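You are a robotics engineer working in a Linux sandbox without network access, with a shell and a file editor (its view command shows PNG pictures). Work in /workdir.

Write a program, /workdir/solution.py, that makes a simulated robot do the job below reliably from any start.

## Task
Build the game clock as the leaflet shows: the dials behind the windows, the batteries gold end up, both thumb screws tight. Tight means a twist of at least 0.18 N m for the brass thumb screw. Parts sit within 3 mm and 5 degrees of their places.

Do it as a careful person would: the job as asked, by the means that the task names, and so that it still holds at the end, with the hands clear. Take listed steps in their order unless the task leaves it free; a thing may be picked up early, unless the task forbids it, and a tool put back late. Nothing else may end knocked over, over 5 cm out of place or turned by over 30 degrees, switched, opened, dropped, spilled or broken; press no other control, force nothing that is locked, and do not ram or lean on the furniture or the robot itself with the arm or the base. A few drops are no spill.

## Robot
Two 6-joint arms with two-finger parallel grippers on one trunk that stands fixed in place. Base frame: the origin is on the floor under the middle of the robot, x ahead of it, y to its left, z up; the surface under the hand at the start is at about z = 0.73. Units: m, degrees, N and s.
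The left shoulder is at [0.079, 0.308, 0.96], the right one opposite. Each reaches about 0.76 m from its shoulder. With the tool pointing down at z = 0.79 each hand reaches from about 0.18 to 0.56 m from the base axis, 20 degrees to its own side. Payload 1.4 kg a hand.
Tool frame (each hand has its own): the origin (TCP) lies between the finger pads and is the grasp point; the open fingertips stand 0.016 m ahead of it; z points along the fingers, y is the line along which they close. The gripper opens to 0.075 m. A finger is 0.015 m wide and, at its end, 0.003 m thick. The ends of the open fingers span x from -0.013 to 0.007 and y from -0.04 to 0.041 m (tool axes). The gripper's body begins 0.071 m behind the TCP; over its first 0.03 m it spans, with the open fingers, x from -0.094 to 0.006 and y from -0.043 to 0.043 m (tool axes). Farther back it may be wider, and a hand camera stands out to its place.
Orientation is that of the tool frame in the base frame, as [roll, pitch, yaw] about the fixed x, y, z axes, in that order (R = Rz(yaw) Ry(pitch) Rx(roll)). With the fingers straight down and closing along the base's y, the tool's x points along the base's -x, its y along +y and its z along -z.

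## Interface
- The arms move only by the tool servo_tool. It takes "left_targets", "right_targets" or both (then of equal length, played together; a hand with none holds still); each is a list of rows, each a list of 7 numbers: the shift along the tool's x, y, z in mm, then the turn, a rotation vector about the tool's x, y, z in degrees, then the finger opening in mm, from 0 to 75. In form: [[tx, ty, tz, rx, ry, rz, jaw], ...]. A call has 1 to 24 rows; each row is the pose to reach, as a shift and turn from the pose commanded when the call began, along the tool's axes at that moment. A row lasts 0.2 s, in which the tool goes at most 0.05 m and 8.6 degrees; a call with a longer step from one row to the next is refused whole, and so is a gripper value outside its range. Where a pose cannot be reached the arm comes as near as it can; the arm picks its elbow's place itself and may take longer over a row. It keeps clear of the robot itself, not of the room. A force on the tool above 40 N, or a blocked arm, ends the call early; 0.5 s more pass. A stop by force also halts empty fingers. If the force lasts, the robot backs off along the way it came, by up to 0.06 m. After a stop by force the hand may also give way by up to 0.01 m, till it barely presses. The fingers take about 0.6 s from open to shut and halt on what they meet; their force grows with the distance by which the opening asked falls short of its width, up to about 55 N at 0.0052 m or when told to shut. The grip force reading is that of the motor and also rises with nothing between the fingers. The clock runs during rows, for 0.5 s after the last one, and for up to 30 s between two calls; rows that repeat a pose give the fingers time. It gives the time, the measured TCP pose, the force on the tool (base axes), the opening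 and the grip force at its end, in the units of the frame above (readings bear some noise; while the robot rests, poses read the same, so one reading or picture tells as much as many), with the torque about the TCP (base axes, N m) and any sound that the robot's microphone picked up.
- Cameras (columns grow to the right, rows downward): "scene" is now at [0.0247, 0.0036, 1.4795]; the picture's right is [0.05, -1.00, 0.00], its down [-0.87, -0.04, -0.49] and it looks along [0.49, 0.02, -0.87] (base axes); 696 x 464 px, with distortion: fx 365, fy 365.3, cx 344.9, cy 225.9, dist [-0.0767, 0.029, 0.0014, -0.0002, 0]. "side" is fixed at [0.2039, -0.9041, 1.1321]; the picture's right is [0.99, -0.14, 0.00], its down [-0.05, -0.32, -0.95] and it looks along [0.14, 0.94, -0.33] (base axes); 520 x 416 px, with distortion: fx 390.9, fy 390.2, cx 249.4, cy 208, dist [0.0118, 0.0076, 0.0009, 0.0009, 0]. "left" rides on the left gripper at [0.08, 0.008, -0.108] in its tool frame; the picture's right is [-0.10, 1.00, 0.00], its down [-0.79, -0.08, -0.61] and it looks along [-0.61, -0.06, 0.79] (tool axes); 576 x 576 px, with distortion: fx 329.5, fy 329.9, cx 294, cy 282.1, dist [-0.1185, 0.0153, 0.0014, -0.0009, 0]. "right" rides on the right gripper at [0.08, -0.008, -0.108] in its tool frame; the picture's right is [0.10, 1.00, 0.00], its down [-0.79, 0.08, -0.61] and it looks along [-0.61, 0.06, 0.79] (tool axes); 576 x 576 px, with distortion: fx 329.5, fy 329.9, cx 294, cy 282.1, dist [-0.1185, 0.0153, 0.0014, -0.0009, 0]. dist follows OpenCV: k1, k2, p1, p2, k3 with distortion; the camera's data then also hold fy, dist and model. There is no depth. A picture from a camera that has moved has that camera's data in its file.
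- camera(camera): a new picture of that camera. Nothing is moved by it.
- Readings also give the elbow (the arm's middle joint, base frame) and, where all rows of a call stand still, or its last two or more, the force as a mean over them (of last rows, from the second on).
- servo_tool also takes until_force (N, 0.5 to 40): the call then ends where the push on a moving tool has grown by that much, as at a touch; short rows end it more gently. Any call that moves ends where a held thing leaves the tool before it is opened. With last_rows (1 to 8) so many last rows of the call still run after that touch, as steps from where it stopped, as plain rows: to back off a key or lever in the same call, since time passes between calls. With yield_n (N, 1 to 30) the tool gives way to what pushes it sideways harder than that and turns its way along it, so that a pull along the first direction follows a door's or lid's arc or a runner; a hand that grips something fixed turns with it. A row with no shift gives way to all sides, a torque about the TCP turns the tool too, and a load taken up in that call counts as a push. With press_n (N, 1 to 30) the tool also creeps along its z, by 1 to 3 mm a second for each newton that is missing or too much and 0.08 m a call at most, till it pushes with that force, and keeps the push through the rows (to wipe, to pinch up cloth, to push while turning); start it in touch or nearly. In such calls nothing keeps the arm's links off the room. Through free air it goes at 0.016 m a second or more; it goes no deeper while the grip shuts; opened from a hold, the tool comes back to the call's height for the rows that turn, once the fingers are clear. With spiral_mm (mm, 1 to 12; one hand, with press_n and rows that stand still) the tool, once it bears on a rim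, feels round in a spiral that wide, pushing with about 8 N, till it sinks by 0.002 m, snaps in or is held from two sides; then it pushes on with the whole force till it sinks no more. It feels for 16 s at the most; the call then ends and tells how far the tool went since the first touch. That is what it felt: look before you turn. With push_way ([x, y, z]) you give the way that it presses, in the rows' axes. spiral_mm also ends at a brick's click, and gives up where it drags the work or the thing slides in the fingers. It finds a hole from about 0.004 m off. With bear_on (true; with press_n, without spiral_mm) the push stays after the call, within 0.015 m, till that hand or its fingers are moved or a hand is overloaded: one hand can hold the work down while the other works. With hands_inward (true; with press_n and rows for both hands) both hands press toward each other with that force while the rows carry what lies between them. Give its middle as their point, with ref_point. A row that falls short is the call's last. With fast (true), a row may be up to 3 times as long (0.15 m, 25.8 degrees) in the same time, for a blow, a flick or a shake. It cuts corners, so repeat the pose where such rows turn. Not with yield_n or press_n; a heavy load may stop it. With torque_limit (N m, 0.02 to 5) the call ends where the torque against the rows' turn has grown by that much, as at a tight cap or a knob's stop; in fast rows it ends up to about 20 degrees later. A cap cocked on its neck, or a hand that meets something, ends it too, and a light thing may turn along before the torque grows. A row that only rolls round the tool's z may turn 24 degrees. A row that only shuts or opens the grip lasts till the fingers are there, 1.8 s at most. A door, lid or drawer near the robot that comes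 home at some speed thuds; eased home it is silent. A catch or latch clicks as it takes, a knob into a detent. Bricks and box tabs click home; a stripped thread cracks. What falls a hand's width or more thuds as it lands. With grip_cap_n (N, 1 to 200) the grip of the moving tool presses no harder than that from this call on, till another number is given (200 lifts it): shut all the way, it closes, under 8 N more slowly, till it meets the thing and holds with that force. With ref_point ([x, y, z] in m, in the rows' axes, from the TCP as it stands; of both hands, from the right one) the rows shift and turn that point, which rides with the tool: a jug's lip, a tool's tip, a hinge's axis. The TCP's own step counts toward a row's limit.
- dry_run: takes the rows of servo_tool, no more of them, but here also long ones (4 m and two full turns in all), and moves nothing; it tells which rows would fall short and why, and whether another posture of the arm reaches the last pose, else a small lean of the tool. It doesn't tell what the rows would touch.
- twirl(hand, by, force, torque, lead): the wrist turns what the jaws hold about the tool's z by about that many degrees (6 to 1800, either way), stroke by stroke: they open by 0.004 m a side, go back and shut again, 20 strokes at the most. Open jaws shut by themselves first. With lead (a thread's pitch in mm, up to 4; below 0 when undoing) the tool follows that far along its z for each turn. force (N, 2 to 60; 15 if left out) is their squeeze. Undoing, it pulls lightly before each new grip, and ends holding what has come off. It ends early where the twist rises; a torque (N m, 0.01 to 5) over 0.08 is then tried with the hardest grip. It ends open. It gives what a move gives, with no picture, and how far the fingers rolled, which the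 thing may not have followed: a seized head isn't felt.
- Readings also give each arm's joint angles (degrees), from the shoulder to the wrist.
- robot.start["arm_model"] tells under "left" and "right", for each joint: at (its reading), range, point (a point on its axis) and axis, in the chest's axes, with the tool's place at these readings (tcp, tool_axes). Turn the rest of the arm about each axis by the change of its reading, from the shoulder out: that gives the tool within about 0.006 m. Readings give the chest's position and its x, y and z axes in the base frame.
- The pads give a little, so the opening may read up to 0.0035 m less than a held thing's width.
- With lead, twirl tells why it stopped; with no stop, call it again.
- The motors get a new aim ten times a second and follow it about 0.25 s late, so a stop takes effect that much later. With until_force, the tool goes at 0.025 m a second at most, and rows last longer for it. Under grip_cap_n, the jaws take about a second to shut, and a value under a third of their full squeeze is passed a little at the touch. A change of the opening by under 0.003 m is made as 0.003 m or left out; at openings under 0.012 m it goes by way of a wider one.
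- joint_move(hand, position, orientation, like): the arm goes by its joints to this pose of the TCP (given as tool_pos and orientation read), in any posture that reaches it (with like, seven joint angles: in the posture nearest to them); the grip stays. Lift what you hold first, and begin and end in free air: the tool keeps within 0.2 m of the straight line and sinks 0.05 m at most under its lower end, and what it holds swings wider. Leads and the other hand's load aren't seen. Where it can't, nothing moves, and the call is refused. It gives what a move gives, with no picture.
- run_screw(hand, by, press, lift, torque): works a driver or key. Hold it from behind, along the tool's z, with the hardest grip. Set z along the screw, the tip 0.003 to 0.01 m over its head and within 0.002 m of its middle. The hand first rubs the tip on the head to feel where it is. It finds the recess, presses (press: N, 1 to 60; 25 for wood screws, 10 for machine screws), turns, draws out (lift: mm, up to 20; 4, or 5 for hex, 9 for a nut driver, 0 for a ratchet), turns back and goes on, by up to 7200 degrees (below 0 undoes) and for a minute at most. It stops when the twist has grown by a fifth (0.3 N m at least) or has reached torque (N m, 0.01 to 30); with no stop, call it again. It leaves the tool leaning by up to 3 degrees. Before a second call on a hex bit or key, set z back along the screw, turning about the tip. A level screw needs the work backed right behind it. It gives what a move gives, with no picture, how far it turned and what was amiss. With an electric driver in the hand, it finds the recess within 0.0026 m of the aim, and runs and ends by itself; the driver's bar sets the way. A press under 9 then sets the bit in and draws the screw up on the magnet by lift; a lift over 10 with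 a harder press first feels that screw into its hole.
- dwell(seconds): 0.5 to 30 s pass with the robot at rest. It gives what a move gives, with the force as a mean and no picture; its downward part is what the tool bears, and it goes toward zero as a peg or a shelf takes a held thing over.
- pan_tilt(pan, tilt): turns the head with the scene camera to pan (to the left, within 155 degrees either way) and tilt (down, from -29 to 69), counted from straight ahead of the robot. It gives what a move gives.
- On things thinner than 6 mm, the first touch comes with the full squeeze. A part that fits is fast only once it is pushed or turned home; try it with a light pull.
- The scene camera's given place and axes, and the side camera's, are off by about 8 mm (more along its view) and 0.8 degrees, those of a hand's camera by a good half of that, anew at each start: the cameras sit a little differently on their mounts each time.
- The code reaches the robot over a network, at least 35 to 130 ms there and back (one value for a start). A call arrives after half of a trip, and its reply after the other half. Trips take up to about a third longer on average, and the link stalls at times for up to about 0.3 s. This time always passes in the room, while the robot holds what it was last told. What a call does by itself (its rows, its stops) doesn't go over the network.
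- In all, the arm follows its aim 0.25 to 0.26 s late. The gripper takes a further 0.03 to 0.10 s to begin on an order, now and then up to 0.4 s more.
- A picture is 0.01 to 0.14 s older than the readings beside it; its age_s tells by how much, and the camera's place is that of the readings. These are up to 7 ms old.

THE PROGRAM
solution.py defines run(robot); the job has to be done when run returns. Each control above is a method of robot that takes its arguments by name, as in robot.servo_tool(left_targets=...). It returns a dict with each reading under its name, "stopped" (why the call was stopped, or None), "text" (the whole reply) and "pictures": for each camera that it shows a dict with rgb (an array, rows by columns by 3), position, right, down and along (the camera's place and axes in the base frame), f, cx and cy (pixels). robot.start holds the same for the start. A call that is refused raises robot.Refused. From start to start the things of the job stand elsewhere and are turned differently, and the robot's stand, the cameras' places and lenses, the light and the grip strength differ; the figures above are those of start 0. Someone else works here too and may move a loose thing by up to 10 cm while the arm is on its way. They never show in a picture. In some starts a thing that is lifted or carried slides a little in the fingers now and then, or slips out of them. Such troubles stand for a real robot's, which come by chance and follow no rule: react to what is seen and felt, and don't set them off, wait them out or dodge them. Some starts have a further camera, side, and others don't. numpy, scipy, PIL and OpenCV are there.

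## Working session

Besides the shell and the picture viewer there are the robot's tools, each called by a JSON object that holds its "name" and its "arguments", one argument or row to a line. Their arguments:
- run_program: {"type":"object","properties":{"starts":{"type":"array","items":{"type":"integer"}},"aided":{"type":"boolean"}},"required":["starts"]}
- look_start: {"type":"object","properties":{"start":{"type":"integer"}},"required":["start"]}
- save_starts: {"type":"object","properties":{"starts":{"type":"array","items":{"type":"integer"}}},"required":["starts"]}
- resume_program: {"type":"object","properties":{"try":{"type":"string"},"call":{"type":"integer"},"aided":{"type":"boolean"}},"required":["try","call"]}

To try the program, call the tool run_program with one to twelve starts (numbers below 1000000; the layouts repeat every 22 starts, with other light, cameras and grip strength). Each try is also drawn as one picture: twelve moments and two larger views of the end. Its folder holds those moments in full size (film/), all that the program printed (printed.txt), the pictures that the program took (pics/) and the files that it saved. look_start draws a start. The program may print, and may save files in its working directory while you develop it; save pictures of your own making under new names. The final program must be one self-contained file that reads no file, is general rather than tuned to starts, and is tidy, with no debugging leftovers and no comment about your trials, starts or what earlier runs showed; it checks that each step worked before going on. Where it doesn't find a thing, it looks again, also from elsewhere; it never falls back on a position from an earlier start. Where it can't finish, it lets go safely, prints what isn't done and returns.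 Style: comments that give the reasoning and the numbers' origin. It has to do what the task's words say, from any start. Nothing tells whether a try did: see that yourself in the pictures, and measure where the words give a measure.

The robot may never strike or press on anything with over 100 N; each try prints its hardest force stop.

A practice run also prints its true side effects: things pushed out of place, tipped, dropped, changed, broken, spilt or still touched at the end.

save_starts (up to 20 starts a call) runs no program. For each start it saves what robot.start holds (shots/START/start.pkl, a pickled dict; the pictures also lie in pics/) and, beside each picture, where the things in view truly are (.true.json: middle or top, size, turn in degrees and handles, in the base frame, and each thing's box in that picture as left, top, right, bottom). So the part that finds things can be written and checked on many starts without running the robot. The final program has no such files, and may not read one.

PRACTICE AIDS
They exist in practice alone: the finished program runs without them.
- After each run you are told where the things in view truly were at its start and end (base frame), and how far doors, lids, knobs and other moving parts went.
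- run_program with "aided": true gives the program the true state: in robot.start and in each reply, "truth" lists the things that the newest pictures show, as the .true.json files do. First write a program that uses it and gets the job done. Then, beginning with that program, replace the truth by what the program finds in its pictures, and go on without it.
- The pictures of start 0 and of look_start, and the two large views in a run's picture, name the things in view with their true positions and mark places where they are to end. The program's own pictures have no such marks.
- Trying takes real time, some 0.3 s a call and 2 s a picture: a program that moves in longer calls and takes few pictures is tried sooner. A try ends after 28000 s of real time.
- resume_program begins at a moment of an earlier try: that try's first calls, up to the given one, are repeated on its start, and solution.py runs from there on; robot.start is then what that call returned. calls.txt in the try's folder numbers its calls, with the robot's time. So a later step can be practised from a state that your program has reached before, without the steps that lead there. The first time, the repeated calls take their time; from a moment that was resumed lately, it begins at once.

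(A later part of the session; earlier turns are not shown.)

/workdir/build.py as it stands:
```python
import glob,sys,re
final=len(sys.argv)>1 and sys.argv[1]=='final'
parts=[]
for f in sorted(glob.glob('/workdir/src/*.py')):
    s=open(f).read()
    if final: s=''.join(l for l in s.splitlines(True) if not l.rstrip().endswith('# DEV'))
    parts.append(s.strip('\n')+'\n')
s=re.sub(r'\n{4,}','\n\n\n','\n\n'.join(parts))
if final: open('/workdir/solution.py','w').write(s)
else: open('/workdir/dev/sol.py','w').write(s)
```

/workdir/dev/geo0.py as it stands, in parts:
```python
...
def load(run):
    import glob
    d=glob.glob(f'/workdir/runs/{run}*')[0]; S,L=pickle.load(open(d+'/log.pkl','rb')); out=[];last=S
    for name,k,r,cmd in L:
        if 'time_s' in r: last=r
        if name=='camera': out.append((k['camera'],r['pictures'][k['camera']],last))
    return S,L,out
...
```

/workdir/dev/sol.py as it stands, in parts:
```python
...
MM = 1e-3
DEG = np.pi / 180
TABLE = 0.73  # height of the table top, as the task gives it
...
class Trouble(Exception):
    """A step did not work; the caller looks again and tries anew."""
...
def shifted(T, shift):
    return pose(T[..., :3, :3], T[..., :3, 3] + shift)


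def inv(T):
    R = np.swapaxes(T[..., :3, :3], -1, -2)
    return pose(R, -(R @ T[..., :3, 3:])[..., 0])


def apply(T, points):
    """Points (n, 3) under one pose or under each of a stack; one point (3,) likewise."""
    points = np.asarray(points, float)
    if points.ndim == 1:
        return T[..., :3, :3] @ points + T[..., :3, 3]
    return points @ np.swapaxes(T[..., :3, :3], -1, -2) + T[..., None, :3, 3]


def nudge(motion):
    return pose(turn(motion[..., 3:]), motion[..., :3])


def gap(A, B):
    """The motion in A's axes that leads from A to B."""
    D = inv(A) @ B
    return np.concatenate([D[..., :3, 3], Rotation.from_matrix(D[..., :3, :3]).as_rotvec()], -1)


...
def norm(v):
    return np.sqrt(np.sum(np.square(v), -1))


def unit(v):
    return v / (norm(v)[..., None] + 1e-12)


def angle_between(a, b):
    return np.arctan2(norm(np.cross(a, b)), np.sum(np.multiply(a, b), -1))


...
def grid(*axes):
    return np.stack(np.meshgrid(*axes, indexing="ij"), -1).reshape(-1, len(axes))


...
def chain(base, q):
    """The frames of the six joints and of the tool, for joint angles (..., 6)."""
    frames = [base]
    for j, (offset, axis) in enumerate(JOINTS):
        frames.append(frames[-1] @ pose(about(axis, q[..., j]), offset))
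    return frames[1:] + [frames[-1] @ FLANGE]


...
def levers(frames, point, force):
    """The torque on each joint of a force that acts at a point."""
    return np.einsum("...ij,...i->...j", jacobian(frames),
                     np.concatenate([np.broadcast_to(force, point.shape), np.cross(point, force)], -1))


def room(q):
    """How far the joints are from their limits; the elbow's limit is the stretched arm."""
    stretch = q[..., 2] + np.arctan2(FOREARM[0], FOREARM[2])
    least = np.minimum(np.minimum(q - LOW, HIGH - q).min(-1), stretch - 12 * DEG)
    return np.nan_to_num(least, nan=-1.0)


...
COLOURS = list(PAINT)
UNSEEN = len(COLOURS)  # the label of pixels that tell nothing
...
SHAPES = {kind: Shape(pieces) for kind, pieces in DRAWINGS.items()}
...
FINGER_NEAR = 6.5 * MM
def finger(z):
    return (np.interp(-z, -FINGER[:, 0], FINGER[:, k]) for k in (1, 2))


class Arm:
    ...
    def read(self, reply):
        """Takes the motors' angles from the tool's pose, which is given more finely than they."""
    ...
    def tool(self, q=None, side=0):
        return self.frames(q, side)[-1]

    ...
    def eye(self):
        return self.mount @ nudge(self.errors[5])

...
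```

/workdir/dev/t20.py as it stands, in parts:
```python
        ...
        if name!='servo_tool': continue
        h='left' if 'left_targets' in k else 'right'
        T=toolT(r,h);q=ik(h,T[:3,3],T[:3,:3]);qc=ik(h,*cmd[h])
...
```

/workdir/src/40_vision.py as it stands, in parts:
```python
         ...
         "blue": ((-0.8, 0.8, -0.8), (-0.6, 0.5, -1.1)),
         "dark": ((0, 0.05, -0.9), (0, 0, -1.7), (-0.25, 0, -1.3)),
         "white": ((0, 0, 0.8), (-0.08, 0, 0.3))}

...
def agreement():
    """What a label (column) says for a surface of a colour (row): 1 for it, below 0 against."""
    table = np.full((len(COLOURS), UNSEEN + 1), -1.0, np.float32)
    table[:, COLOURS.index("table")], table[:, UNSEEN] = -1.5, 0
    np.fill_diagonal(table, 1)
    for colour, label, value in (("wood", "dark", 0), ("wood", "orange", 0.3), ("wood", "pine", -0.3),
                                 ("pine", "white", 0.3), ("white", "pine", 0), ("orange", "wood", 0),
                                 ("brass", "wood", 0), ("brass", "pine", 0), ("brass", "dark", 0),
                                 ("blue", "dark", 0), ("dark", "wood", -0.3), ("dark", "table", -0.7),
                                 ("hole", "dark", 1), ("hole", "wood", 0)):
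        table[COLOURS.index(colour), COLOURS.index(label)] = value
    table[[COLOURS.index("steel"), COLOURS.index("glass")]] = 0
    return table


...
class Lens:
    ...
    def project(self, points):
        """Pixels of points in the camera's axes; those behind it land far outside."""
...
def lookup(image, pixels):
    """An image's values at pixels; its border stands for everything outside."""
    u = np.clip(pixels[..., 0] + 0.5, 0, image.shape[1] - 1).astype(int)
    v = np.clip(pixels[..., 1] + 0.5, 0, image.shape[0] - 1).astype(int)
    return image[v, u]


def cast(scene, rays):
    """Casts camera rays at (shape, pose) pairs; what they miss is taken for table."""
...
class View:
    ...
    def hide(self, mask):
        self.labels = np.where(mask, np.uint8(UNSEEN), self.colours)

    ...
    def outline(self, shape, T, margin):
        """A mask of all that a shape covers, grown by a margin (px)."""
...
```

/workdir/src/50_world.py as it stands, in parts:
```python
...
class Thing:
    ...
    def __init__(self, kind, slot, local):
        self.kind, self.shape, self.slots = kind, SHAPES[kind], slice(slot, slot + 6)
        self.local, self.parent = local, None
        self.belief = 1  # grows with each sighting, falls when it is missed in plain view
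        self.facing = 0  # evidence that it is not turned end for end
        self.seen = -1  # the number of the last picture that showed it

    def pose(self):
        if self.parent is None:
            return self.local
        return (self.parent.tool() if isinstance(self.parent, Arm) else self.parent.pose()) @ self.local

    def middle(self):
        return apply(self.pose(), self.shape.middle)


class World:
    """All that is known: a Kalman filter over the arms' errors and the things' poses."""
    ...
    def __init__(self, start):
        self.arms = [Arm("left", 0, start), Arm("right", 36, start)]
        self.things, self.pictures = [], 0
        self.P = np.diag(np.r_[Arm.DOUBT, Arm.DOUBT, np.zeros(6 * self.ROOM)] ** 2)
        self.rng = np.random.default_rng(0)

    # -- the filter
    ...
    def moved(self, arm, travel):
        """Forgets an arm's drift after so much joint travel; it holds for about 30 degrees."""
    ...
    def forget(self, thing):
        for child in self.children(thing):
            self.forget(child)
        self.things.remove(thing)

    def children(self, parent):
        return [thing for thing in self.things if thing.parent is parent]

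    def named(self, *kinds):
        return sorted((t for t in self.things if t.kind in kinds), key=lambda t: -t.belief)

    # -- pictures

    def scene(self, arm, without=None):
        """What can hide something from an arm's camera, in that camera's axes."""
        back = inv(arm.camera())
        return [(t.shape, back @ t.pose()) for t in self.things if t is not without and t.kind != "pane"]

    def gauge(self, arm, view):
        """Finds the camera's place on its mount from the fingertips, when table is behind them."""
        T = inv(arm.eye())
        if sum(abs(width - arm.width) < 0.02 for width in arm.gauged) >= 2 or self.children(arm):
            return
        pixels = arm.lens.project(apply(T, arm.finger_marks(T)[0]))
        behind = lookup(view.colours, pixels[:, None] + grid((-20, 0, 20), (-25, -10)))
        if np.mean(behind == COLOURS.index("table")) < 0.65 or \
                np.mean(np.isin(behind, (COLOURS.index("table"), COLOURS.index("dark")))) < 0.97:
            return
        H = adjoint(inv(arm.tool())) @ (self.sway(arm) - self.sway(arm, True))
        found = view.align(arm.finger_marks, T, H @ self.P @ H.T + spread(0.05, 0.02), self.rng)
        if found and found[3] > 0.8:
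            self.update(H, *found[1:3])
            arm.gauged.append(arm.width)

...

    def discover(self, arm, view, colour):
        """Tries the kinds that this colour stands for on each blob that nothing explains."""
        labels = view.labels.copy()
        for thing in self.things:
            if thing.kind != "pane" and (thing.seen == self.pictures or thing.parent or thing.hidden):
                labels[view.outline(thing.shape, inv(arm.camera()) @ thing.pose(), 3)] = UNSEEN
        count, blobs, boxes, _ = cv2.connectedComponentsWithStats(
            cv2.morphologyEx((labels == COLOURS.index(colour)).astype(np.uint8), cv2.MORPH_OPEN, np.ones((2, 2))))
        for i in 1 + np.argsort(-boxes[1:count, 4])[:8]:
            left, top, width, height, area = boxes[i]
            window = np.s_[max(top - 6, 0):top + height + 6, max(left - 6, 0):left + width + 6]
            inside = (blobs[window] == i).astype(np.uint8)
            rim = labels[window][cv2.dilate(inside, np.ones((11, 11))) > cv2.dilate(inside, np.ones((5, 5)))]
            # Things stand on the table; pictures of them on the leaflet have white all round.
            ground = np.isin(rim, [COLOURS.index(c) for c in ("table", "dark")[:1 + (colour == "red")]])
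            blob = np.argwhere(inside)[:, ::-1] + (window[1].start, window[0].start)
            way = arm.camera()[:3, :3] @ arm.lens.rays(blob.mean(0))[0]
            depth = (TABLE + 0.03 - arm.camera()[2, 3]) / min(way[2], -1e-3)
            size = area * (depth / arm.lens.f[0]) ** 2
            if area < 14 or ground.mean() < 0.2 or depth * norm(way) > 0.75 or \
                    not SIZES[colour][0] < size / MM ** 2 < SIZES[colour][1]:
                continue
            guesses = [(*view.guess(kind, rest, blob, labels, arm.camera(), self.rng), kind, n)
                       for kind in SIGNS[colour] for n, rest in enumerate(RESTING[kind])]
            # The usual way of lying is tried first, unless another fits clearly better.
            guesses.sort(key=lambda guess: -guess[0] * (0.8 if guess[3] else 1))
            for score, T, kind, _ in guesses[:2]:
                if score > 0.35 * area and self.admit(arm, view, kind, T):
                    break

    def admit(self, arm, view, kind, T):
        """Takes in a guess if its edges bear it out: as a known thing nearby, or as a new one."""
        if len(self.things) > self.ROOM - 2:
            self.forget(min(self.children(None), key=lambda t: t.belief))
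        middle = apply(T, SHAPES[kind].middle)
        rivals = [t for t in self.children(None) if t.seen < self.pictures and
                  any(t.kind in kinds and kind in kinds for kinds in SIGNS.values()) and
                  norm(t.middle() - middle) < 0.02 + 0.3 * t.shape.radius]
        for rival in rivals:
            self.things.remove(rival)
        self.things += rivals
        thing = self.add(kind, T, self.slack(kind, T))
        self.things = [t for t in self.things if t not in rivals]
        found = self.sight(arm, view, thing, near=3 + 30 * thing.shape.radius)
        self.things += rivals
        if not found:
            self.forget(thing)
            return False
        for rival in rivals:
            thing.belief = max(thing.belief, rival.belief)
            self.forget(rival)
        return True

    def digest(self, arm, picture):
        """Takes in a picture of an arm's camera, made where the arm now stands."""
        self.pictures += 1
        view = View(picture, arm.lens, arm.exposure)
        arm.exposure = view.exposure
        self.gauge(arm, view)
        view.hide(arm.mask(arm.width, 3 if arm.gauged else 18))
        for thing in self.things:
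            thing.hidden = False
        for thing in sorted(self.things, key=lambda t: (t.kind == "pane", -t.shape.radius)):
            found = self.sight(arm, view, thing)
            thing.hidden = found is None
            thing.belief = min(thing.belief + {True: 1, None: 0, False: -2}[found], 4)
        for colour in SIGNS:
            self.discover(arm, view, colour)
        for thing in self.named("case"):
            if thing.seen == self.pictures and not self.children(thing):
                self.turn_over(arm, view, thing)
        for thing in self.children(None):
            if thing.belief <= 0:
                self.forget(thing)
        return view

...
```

View /workdir/v/a.png

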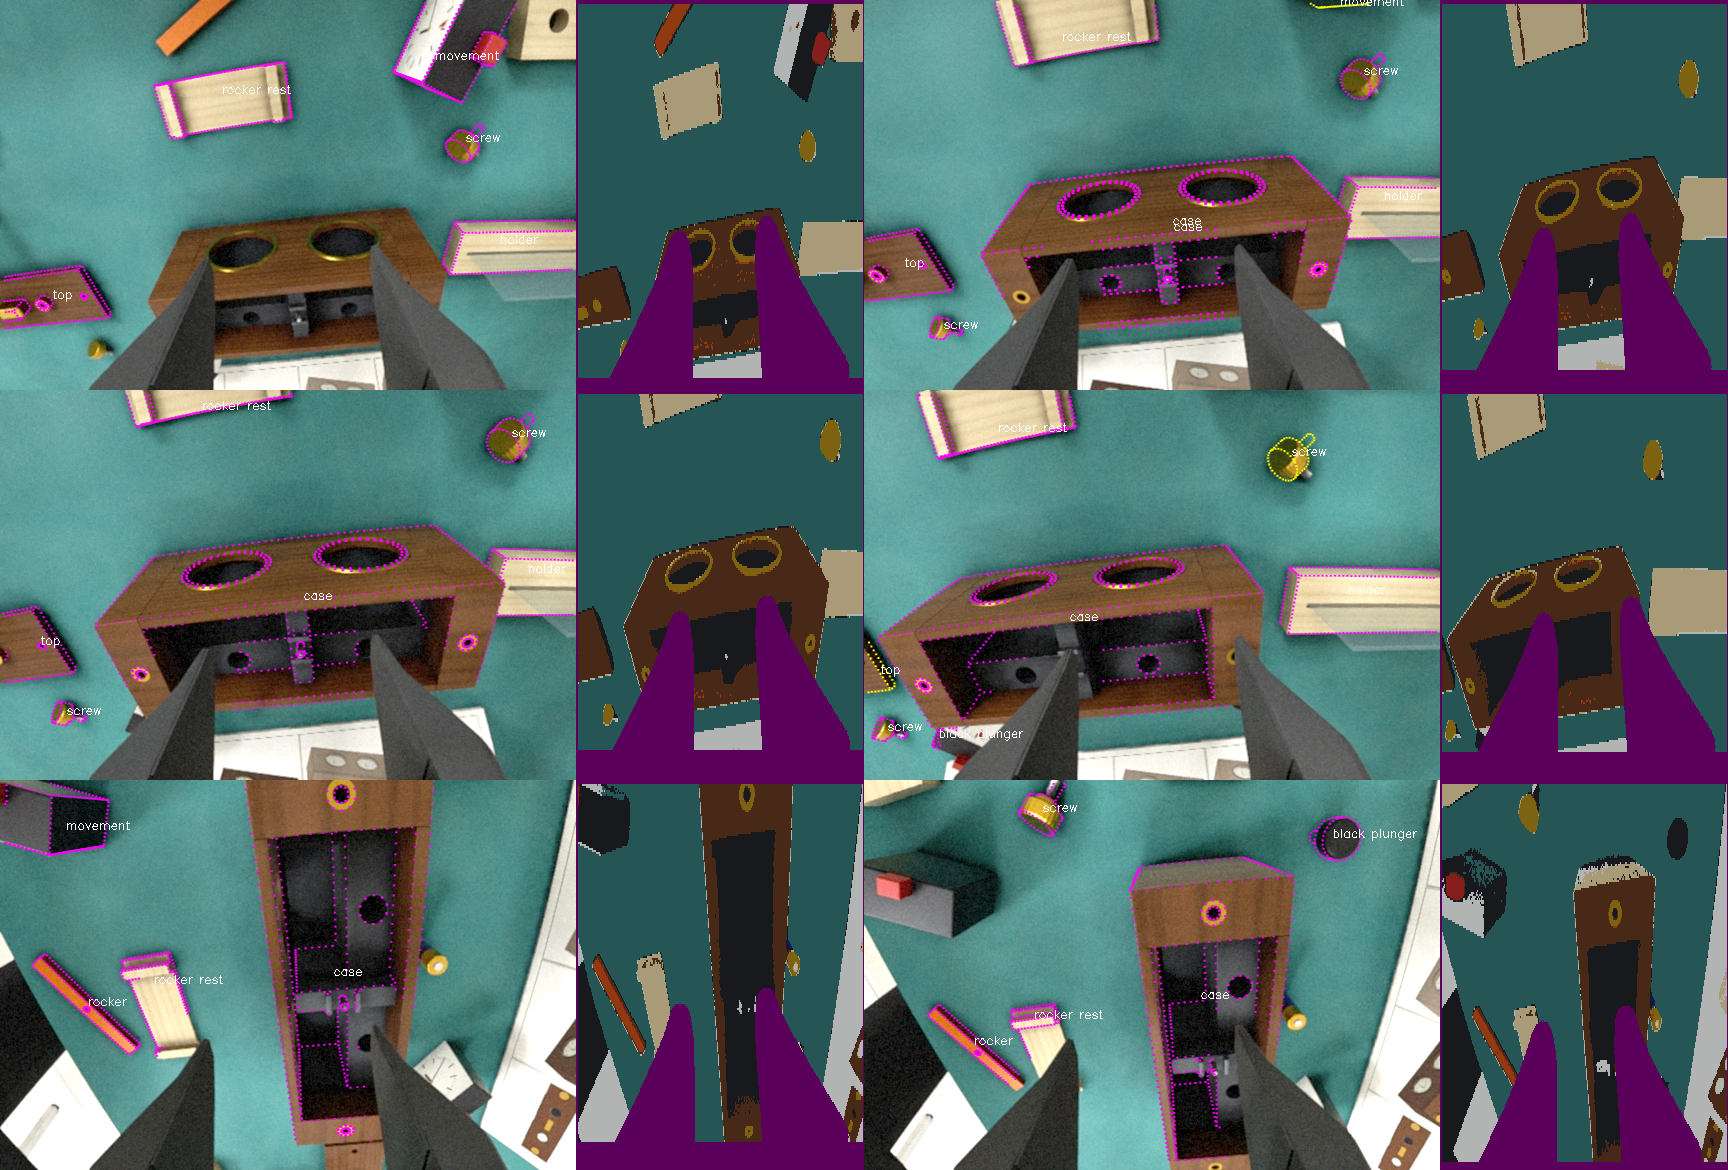

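```bash
cd /workdir/src
cat > 55_ground.py <<'E'
class Ground:
    """A map of the table in 1 cm cells: where its top was seen, and where something unknown."""
    CELL, CORNER, SIZE = 0.01, np.array([-0.2, -1.2]), (140, 240)

    def __init__(self, arms):
        cells = self.CORNER + grid(*map(np.arange, self.SIZE)) * self.CELL
        self.points = np.c_[cells, np.full(len(cells), TABLE)]
        self.reach = np.min([norm(cells - arm.base[:2, 3]) for arm in arms], 0).reshape(self.SIZE)
        self.bare, self.strange = np.zeros(self.SIZE), np.zeros(self.SIZE)
        self.settle()

    def record(self, labels, lens, camera):
        """labels: a picture's, with the known things blanked."""
        seen = apply(inv(camera), self.points)
        label = np.where(norm(seen) < 0.8, lookup(labels, lens.project(seen)), UNSEEN).reshape(self.SIZE)
        self.bare += label == COLOURS.index("table")
        self.strange += (label != COLOURS.index("table")) & (label != UNSEEN)
        self.settle()

    def settle(self):
        """Works out how far each cell lies inside the table, and from what may stand tall.

        The leaflet stands behind the parts, 0.3 m high. So beyond the near half metre, the
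        hand keeps to where table was seen, or to gaps in that no wider than the case's shadow.
        """
        bare = cv2.morphologyEx((self.bare > 0).astype(np.uint8), cv2.MORPH_OPEN, np.ones((2, 2)))
        top = np.zeros(self.SIZE, np.uint8)
        if bare.any():
            cv2.fillConvexPoly(top, cv2.convexHull(cv2.findNonZero(bare)), 1)
        odd = cv2.morphologyEx(((self.strange > 0) & (self.bare == 0)).astype(np.uint8), cv2.MORPH_OPEN,
                               np.ones((3, 3)))
        wide = cv2.morphologyEx(odd, cv2.MORPH_OPEN, cv2.getStructuringElement(cv2.MORPH_ELLIPSE, (11, 11)))
        tall = (cv2.dilate(wide, np.ones((7, 7))) & odd | 1 - top) & (self.reach > 0.52)
        self.inside, self.free, self.apart = (
            cv2.distanceTransform(a, cv2.DIST_L2, 3) * self.CELL - self.CELL / 2 for a in (top, 1 - tall, 1 - odd))

    def at(self, layer, points):
        return lookup(layer, (points[..., 1::-1] - self.CORNER[::-1]) / self.CELL)
E
cat > 60_motion.py <<'E'
# ----------------------------------------------------------------------------- collisions

def hand_spheres(width):
    """The open hand as spheres (x, y, z, radius) in the tool frame; the fingers as points."""
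    points = []
    for z in np.array([16, 12, 8, 4, 0, -6, -12, -20, -28, -35, -47, -59, -75]) * MM:
        far, thick = finger(z)
        count = int((FINGER_NEAR - far) / (5 * MM if z > -0.015 else 10 * MM)) + 2
        points.append(grid(np.linspace(far, FINGER_NEAR, count),
                           np.outer((-1, 1), (width / 2, width / 2 + thick)).ravel(), [z], [0]))
    # Body, motor, and the camera on its stalk; each a few mm larger than it is.
    body = grid(np.linspace(-82, -5, 5), np.linspace(-36, 36, 5), [-85], [17])
    rest = [(-44, 0, -110, 37), (-44, 0, -140, 37), (-44, 0, -166, 42),
            (90, 0, -120, 25), (55, 0, -125, 18), (20, 0, -120, 20)]
    return np.vstack(points + [body * MM, np.array(rest) * MM])


def arm_spheres(frames):
    """Upper arm, forearm and wrist as spheres: centres (..., n, 3) and radii."""
    joints = [F[..., :3, 3] for F in frames]
    share = np.linspace(0, 1, 6)[:, None]
    links = [joints[j][..., None, :] * (1 - share) + joints[j + 1][..., None, :] * share for j in (1, 2)]
    return np.concatenate(links, -2), np.full(12, 0.048)


class Hand:
    """Moves one arm, and knows what is in its way."""
    # Friction holds each joint back by about this much; both ways are learnt as it moves.
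    BAND = np.array([0.25, 0.8, 0.55, 0.5, 0.45, 0.35]) * DEG
    STIFFNESS = np.array([80, 80, 80, 30, 10, 10.0])  # N m / rad, from the sag under the case

    def __init__(self, robot, world, arm):
        self.robot, self.world, self.arm = robot, world, arm
        self.other = next(a for a in world.arms if a is not arm)
        self.lag = np.array([-self.BAND, self.BAND])
        self.jaw, self.load = arm.width, 0.0
        self.sync()

    def held(self):
        return next(iter(self.world.children(self.arm)), None)

    # -- what is in the way

    def spheres(self, arm, q, width, bodies=()):
        frames = arm.frames(q)
        local = np.vstack([hand_spheres(width)] + [np.c_[body, np.zeros(len(body))] for body in bodies])
        centres, radii = arm_spheres(frames)
        return np.concatenate([apply(frames[-1], local[:, :3]), centres], -2), np.r_[local[:, 3], radii]

    def clearance(self, q, width=None, carried=None, scene=None, cap=0.03, alone=False):
        """The least distance from the surroundings, up to cap, at each of the postures q.

        carried: (shape, pose in the tool) of what the hand holds. scene: (shape, pose) pairs.
        alone: as if the other arm were parked.
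        """
        world = self.world
        if scene is None:
            scene = world.obstacles()
        bodies = [apply(carried[1], carried[0].body)] if carried else []
        points, radii = self.spheres(self.arm, q, self.jaw if width is None else width, bodies)
        height = points[..., 2] - TABLE - radii
        aside = np.maximum(world.ground.at(world.ground.free, points) - radii, height - 0.3)
        least = np.minimum(np.minimum(height, aside).min(-1), cap)
        for shape, T in scene:
            rows, cols = np.nonzero(norm(points - apply(T, shape.middle)) < shape.radius + radii + cap)
            local = apply(inv(T), points[rows, cols])
            near = (np.abs(local - shape.middle) - (shape.high - shape.middle)).max(-1) < radii[cols] + cap
            np.minimum.at(least, rows[near], shape.distance(local[near]) - radii[cols[near]])
        if not alone:
            theirs, sizes = self.spheres(self.other, self.other.q, self.other.width)
            # Every fifth point will do, with 15 mm to spare.
            a, b = (np.flatnonzero((r > 0) | (np.arange(len(r)) % 5 == 0)) for r in (radii, sizes))
            apart = norm(points[:, a, None] - theirs[b]) - radii[a, None] - sizes[b] - 0.015
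            least = np.minimum(least, apart.min((1, 2)))
        return np.where(room(q) > 0, least, -1)

    def burden(self):
        thing = self.held()
        return thing and (thing.shape, thing.local)

    # -- moving

    def take(self, reply):
        """Takes in the readings of a reply."""
        for arm in self.world.arms:
            before = arm.q
            arm.read(reply)
            self.world.moved(arm, norm(arm.q - before))
        self.reply = reply
        self.log("read", reply)  # DEV

    def sync(self):
        """Commands the pose that is read. Rows count from the command, which is never told."""
        self.aim, self.push = self.arm.q.copy(), np.zeros(6)
        T = chain(self.arm.base, self.aim)[-1]
        angles = Rotation.from_matrix(T[:3, :3]).as_euler("xyz", degrees=True)
        self.take(self.robot.joint_move(hand=self.arm.name, position=T[:3, 3].tolist(),
                                        orientation=angles.tolist()))

    def send(self, aims, **options):
        """Commands these joint angles in turn, a row each, as poses of the tool."""
        rows = [self.aim]
        for aim in aims:
            step = gap(*chain(self.arm.base, np.array([rows[-1], aim]))[-1])
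            count = int(max(norm(step[:3]) / 0.04, norm(step[3:]) / (7.5 * DEG))) + 1
            rows += list(np.linspace(rows[-1], aim, count + 1)[1:])
        for first in range(0, len(rows) - 1, 24):
            part = np.array(rows[first:first + 25])
            poses = chain(self.arm.base, part)[-1]
            targets = np.c_[gap(poses[0], poses[1:]) / np.repeat((MM, DEG), 3),
                            np.full(len(part) - 1, min(self.jaw / MM, 75))]
            self.aim = part[-1]
            self.take(self.robot.servo_tool(**{self.arm.name + "_targets": targets.tolist()}, **options))
            if self.reply["stopped"]:
                reason = self.reply["stopped"]
                self.sync()
                raise Trouble(f"the {self.arm.name} arm was stopped: {reason}")

    def follow(self, path, free=True):
        """Takes the motors along a path, aiming ahead by friction's lag and the load's sag.

        Returns how far the joints ended short. In free air the lags are corrected by that.
        """
        path, pushes, last = np.array(path), [], self.arm.q
        for q in path:
            self.push = np.clip(self.push + (q - last) / (0.1 * DEG), -1, 1)
            pushes.append(self.push)
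            last = q
        frames = chain(self.arm.base, path)
        sag = levers(frames, frames[-1][:, :3, 3], -Z * self.load) / self.STIFFNESS
        aims = path - sag + self.lag.mean(0) + np.array(pushes) * np.diff(self.lag, axis=0) / 2
        self.send(list(aims) + [aims[-1]])
        short = path[-1] - self.arm.q
        self.arm.side = np.where(np.abs(self.push) > 0.99, self.push, self.arm.side)
        if free:
            self.learn(short)
        self.log("follow", path[-1], self.aim, self.push, self.arm.q, self.load, free)  # DEV
        return short

    def learn(self, short, gain=0.35):
        self.lag += gain * np.clip(short, -DEG, DEG) * (np.outer((-1, 1), self.push) > 0.99)

    def grip(self, width, **options):
        """Opens or shuts the fingers; the arm keeps its aim."""
        if abs(width - self.jaw) > 0.5 * MM:
            self.jaw = width
            self.send([self.aim] * 3, **options)

    def straight(self, start, end, step=4 * MM):
        """Motor angles along a straight line of the tool, between two true poses."""
        way = gap(start, end)
        count = int(max(norm(way[:3]) / step, norm(way[3:]) / (step * 5))) + 1
        return self.arm.angles(start @ nudge(np.outer(np.arange(1, count + 1) / count, way)), self.arm.side)

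    def glide(self, end, step=6 * MM, free=True):
        """Moves the tool straight to a true pose."""
        path = self.straight(self.arm.tool(), end, step)
        if room(path).min() < 0:
            raise Trouble("a straight move is out of reach")
        return self.follow(path, free)

    def raised(self, q, lift):
        """A posture with the hand about so much higher: straight up if possible, else by
        leaning the upper arm back, which always is."""
        T = self.arm.tool(q)
        inward = unit((self.arm.base[:3, 3] - T[:3, 3]) * (1, 1, 0))
        for slant in (0, 0.5, 1):
            higher = self.arm.angles(shifted(T, lift * (Z + slant * inward)))
            if room(higher) > 2 * DEG:
                return higher
        return q - np.eye(6)[1] * lift / norm((T[:3, 3] - self.arm.base[:3, 3])[:2])

    def route(self, start, goal, carried=None, scene=None, alone=False, width=None):
        """Corner postures of a free way between two postures, or None.

        The way has to keep 25 mm clear, except near its ends, where it may begin as tight as
        the ends themselves.
        """
        ends = self.clearance(np.array([start, goal]), width, carried, scene, alone=alone)
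        tips = self.arm.tool(np.array([start, goal]))[:, :3, 3]
        known = {}

        def clear(a, b):
            if (key := a.tobytes() + b.tobytes()) not in known:
                q = np.linspace(a, b, int(np.abs(b - a).max() / (2.5 * DEG)) + 3)
                away = norm(self.arm.tool(q)[:, None, :3, 3] - tips)
                need = np.minimum((np.minimum(ends, 0.01) + 0.2 * away).min(1), 0.025) - 2 * MM
                known[key] = (self.clearance(q, width, carried, scene, alone=alone) > need).all()
            return known[key]

        lifts = (0, 0.04, 0.09, 0.14, 0.2)
        ups, downs = ([self.raised(q, lift) if lift else q for lift in lifts] for q in (start, goal))
        for i, j in sorted(np.ndindex(5, 5), key=lambda ij: sum(ij) + 0.1 * max(ij)):
            corners = [start, ups[i], downs[j], goal]
            if clear(*corners[:2]) and clear(*corners[2:]) and clear(*corners[1:3]):
                return corners[1 + (i == 0):3] + [goal] * (j > 0)
        return None

    def travel(self, goal):
        """Goes to a posture by a free way, easing into each corner."""
        corners = self.route(self.arm.q, goal, self.burden())
        if corners is None:
            raise Trouble(f"the {self.arm.name} arm finds no free way")
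        path = [self.arm.q]
        for corner in corners:
            poses = self.arm.tool(np.linspace(path[-1], corner, 9))
            steps = gap(poses[:-1], poses[1:])
            pace = 0.6 if self.load > 3 else 1
            count = int(max(norm(steps[:, :3]).sum() / 0.03, norm(steps[:, 3:]).sum() / (6 * DEG)) / pace) + 3
            ease = np.interp(np.arange(1, count + 1), np.arange(count + 1), np.r_[0, np.cumsum(
                np.minimum(np.minimum(np.arange(1, count + 1), np.arange(count, 0, -1)), 3))])
            path += list(path[-1] + np.outer(ease / ease[-1], corner - path[-1]))
        if np.abs(self.follow(path[1:])).max() > 4 * DEG:
            self.sync()
            raise Trouble(f"the {self.arm.name} arm did not get where it was sent")

    def park(self):
        """Takes the arm out of the way: drawn in, high, and turned to its own side."""
        rest = np.array([np.sign(self.arm.base[1, 3]) * 45, -5, 5, -10, 0, 0]) * DEG
        if np.abs(self.arm.q - rest).max() > 5 * DEG:
            self.travel(rest)

    def look(self):
        picture = self.robot.camera(camera=self.arm.name)["pictures"][self.arm.name]
        self.log("look", picture)  # DEV
        return self.world.digest(self.arm, picture)

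    def log(self, *a):  # DEV
        pass  # DEV
E
cat > 65_looking.py <<'E'
# -------------------------------------------------------------------------------- looking

class Scout:
    """Chooses where to look from, out of a pool of postures whose camera faces downward."""

    def __init__(self, world, hands):
        self.world, self.hands, self.pool = world, hands, {}
        for hand in hands:
            # Swing, shoulder, elbow, the hand's pitch, its lean and its roll.
            q = world.rng.uniform((-100, -25, -65, -70, -50, -112), (100, 85, 60, 30, 50, 112), (20000, 6)) * DEG
            q[:, 3] -= q[:, 1] + q[:, 2]
            T = hand.arm.tool(q)
            x, y, z = T[:, :3, 3].T
            self.pool[hand] = q[(room(q) > 5 * DEG) & (x > 0.15) & (z > TABLE + 0.06) & (z < TABLE + 0.42) &
                                (np.hypot(x - hand.arm.base[0, 3], y - hand.arm.base[1, 3]) > 0.18) &
                                ((T @ hand.arm.eye())[:, 2, 2] < -0.3)]
        ground = world.ground
        cells = ground.points.reshape(*ground.SIZE, 3)[::3, ::3]
        self.spots = cells[(ground.reach[::3, ::3] < 0.85) & (cells[..., 0] > 0.1)] + 0.015 * Z
        self.covered = np.zeros(len(self.spots))

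    def quality(self, hand, q, points, scene=None):
        """How well points show from postures: 1 from 0.3 m straight above, 0 if not at all."""
        arm = hand.arm
        cameras = arm.tool(q) @ arm.eye()
        seen = apply(inv(cameras), points)
        shows = ~lookup(cv2.dilate(arm.mask(hand.jaw, 15).astype(np.uint8), np.ones((41, 41))) > 0,
                        arm.lens.project(seen))
        for camera, rays, clear in zip(cameras, seen, shows) if scene else ():
            rays = rays[clear]
            depth = cast([(shape, inv(camera) @ T) for shape, T in scene], rays / rays[:, 2:])[0]
            clear[clear] = depth > rays[:, 2]
        distance = norm(seen)
        steep = np.clip((cameras[:, None, 2, 3] - points[:, 2]) / distance * 1.4, 0, 1)
        return shows * steep * 0.3 / np.maximum(distance, 0.15)

    def go(self, hand, q, scores, floor, clearance=0.025):
        """Takes a hand to the best of these postures that it can get to. Returns that one."""
        order = np.argsort(-scores)[:40]
        order = order[scores[order] > 0]
        if not len(order):
            return None
        low = hand.spheres(hand.arm, q[order], hand.jaw)
        fine = (low[0][..., 2] - low[1]).min(1) > TABLE + floor
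        fine &= hand.clearance(q[order], carried=hand.burden()) > clearance
        for i in order[fine][:4]:
            if hand.route(hand.arm.q, q[i], hand.burden()):
                hand.travel(q[i])
                return q[i]
        return None

    def sweep(self, hand, worth=1.0):
        """Takes the picture that shows the most of the table not yet seen. Returns its gain."""
        world, ground = self.world, self.world.ground
        beyond = (ground.at(ground.inside, self.spots) < 0) * np.minimum(ground.at(ground.strange, self.spots), 2)
        want = worth * 0.25 ** (self.covered + beyond)
        q = self.pool[hand][world.rng.choice(len(self.pool[hand]), 700, replace=False)]
        # Until all is known, the hand stays well above the tallest part.
        q = q[hand.arm.tool(q)[:, 2, 3] > TABLE + 0.19]
        effort = 1 + 0.1 * np.abs(q - hand.arm.q).max(1)
        q = q[np.argsort(-(np.minimum(self.quality(hand, q, self.spots), 1) ** 2 @ want) / effort)[:40]]
        tall = [(t.shape, t.pose()) for t in world.named("case", "movement")]
        gains = np.minimum(self.quality(hand, q, self.spots, tall), 1) ** 2
        if self.go(hand, q, gains @ want / (1 + 0.1 * np.abs(q - hand.arm.q).max(1)), 0.16) is None:
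            return 0
        hand.look()
        gain = np.minimum(self.quality(hand, hand.arm.q[None], self.spots, tall)[0], 1) ** 2
        self.covered += gain
        return gain @ want

    def inspect(self, hand, thing, distance=0.2, rate=None):
        """Looks at a thing from near by, from another side than the last time if possible."""
        world, arm = self.world, hand.arm
        points = apply(thing.pose(), thing.shape.skin[::len(thing.shape.skin) // 25])
        q = self.pool[hand]
        way = (arm.tool(q) @ arm.eye())[:, :3, 3] - thing.middle()
        near = np.exp(-(np.log(norm(way) / (distance + 0.6 * thing.shape.radius)) / 0.45) ** 2)
        near *= rate(unit(way)) if rate else np.clip(
            angle_between(way, arm.camera()[:3, 3] - thing.middle()) / (35 * DEG), 0.3, 1) * unit(way)[:, 2] ** 0.5
        order = np.argsort(-np.nan_to_num(near) * (self.quality(hand, q, points[::4]) > 0).mean(1) ** 3)[:40]
        others = [(t.shape, t.pose()) for t in world.things if t is not thing and t.kind != "pane"]
        share = (self.quality(hand, q[order], points, others) > 0).mean(1)
        scores = near[order] * share ** 3 * (share > 0.5) / (1 + 0.1 * np.abs(q[order] - arm.q).max(1))
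        if self.go(hand, q[order], scores, 0.03) is None:
            return False
        hand.look()
        return thing.seen == world.pictures
E
python - <<'E'
s=open('50_world.py').read()
s=s.replace("""        self.rng = np.random.default_rng(0)
""","""        self.ground, self.rng = Ground(self.arms), np.random.default_rng(0)
""")
s=s.replace("""    # -- pictures
""","""    def obstacles(self, *without):
        \"\"\"(shape, pose) of everything that is not in a hand.\"\"\"
        return [(t.shape, t.pose()) for t in self.things if t.root() not in without + tuple(self.arms)
                and t not in without and t.parent not in without]

    # -- pictures
""")
s=s.replace("""    def middle(self):""","""    def root(self):
        \"\"\"The arm that carries it, by itself or on something else; None if it stands.\"\"\"
        return self.parent.root() if isinstance(self.parent, Thing) else self.parent

    def middle(self):""")
s=s.replace("""        self.seen = -1  # the number of the last picture that showed it
""","""        self.seen = -1  # the number of the last picture that showed it
        self.hidden = False  # the last picture could not tell
""")
old=s[s.index('        labels = view.labels.copy()\n'):s.index('        count, blobs, boxes')]
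s=s.replace(old,'        labels = self.unexplained(arm, view)\n')
s=s.replace("""    def discover(self""","""    def unexplained(self, arm, view, margin=3):
        \"\"\"A picture's labels without the things that are known to be there.\"\"\"
        labels = view.labels.copy()
        for thing in self.things:
            if thing.kind != "pane" and (thing.seen == self.pictures or thing.parent or thing.hidden):
                labels[view.outline(thing.shape, inv(arm.camera()) @ thing.pose(), margin)] = UNSEEN
        return labels

    def discover(self""")
s=s.replace("""                self.forget(thing)
        return view""","""                self.forget(thing)
        self.ground.record(self.unexplained(arm, view, 5), arm.lens, arm.camera())
        return view""")
s=s.replace("view.hide(arm.mask(arm.width, 3 if arm.gauged else 18))","view.hide(arm.mask(arm.width, 3 if arm.gauged else 18) | self.other_arm(arm))")
s=s.replace("""    def gauge(self""","""    def other_arm(self, arm):
        \"\"\"The pixels that the other arm covers in this arm's picture.\"\"\"
        other = next(a for a in self.arms if a is not arm)
        frames, hand = other.frames(), hand_spheres(other.width)
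        centres, radii = arm_spheres(frames)
        seen = apply(inv(arm.camera()), np.vstack([apply(frames[-1], hand[:, :3]), centres]))
        mask, pixels = np.zeros(arm.lens.size[::-1], np.uint8), arm.lens.project(seen)
        sizes = (np.r_[hand[:, 3], radii] + 3 * MM) * arm.lens.f[0] / np.maximum(seen[:, 2], 0.02)
        for pixel, size in zip(pixels[seen[:, 2] > 0.02], sizes[seen[:, 2] > 0.02]):
            cv2.circle(mask, pixel.round().astype(int).tolist(), int(size) + 1, 1, -1)
        return mask > 0

    def gauge(self""")
s=s.replace("""        rivals = [t for t in self.children(None) if t.seen""","""        inner = apply(T, SHAPES[kind].skin - SHAPES[kind].normal * 3 * MM)
        if any(np.mean(t.shape.distance(apply(inv(t.pose()), inner)) < 0) > 0.1
               for t in self.things if t.seen == self.pictures):
            return False
        rivals = [t for t in self.children(None) if t.seen""")
s=s.replace("""        for rival in rivals:
            self.things.remove(rival)
        self.things += rivals
""","")
open('50_world.py','w').write(s)
s=open('40_vision.py').read()
s=s.replace('"dark": ((0, 0.05, -0.9), (0, 0, -1.7), (-0.25, 0, -1.3)),','"dark": ((0, 0.05, -0.9), (0, 0, -1.7), (-0.25, 0, -1.3), (-0.05, 0.03, -0.25)),').replace("(-0.08, 0, 0.3))}","(-0.08, 0, 0.45))}")
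s=s.replace('("dark", "table", -0.7),','("dark", "table", -0.5),')
open('40_vision.py','w').write(s)
E
cat > ../dev/rig.py <<'E'
"""development wrapper: logs everything for replay"""
import sys,pickle,time,cv2,numpy as np,traceback
sys.path.insert(0,'/workdir/dev')
import sol
from sol import *
np.set_printoptions(precision=2,suppress=True,linewidth=200)
LOG=open('rec.pkl','wb');NP=[0]
def rec(*a): pickle.dump(a,LOG);LOG.flush()
def hlog(self,what,*a):
    if what=='read': rec('read',{k:v for k,v in a[0].items() if k!='pictures'})
    elif what=='look':
        p=dict(a[0]);p['rgb']=cv2.imencode('.png',p['rgb'])[1];rec('look',self.arm.name,p,[x.side.copy() for x in self.world.arms])
    else: rec(what,self.arm.name,*a)
Hand.log=hlog
def begin(robot):
    rec('start',robot.start)
    w=World(robot.start);H=[Hand(robot,w,a) for a in w.arms];return w,H
E
cat > ../solution.py <<'E'
import os; os.environ['OMP_NUM_THREADS']='1'; os.environ['OPENBLAS_NUM_THREADS']='1'
import sys; sys.path.insert(0,'/workdir/dev')
from rig import *
def run(robot):
    t0=time.time()
    w,H=begin(robot); sc=Scout(w,H)
    for h in H: h.look()
    for k in range(4):
        h=H[k%2]; H[1-k%2].park(); h.grip([.075,.075,0,0][k])
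        for i in range(4):
            g=sc.sweep(h); print(k,'gain %.1f'%g,len(w.things),'t %.0f cpu %.0f sim %.0f'%(time.time()-t0,time.process_time(),h.reply['time_s']),h.arm.gauged)
    for t in list(w.things):
        h=min(H,key=lambda h:norm(h.arm.base[:2,3]-t.middle()[:2])); H[1-H.index(h)].park()
        for i in range(3):
            if t in w.things:
                try: sc.inspect(h,t,.14)
                except Trouble as e: print(e)
    print('t %.0f cpu %.0f sim %.0f'%(time.time()-t0,time.process_time(),h.reply['time_s']))
E
cd ..; python build.py; cd dev; cat > fake.py <<'E'
import pickle,numpy as np,sys,os
os.chdir('/tmp');sys.path.insert(0,'/workdir')
import solution
class R:
    def __init__(s): s.start=pickle.load(open('/workdir/shots/4/start.pkl','rb'));s.r=dict(s.start);s.T={}
    def put(s,h,T): s.T[h]=T;s.r[h+'_tool_pos']=T[:3,3];s.r[h+'_orientation']=solution.Rotation.from_matrix(T[:3,:3]).as_euler('xyz',degrees=True);return s.r
    def joint_move(s,hand,position,orientation): return s.put(hand,solution.pose(solution.Rotation.from_euler('xyz',orientation,degrees=True).as_matrix(),position))
    def servo_tool(s,**k):
        h='left' if 'left_targets' in k else 'right';r=np.array(k[h+'_targets'][-1]);return s.put(h,s.T[h]@solution.nudge(r[:6]*np.repeat((1e-3,np.pi/180),3)))
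    def camera(s,camera): return s.start
solution.run(R())
E
python fake.py 2>&1 | tail
```

```text
1 gain 64.2 9 t 8 cpu 12 sim 0 []
2 gain 68.8 10 t 8 cpu 13 sim 0 []
2 gain 65.9 13 t 9 cpu 15 sim 0 []
2 gain 59.3 15 t 10 cpu 16 sim 0 []
2 gain 44.8 18 t 11 cpu 17 sim 0 []
3 gain 63.2 20 t 12 cpu 19 sim 0 []
3 gain 57.0 20 t 13 cpu 20 sim 0 []
3 gain 44.4 23 t 14 cpu 21 sim 0 []
3 gain 39.7 24 t 15 cpu 23 sim 0 []
t 25 cpu 35 sim 0
```

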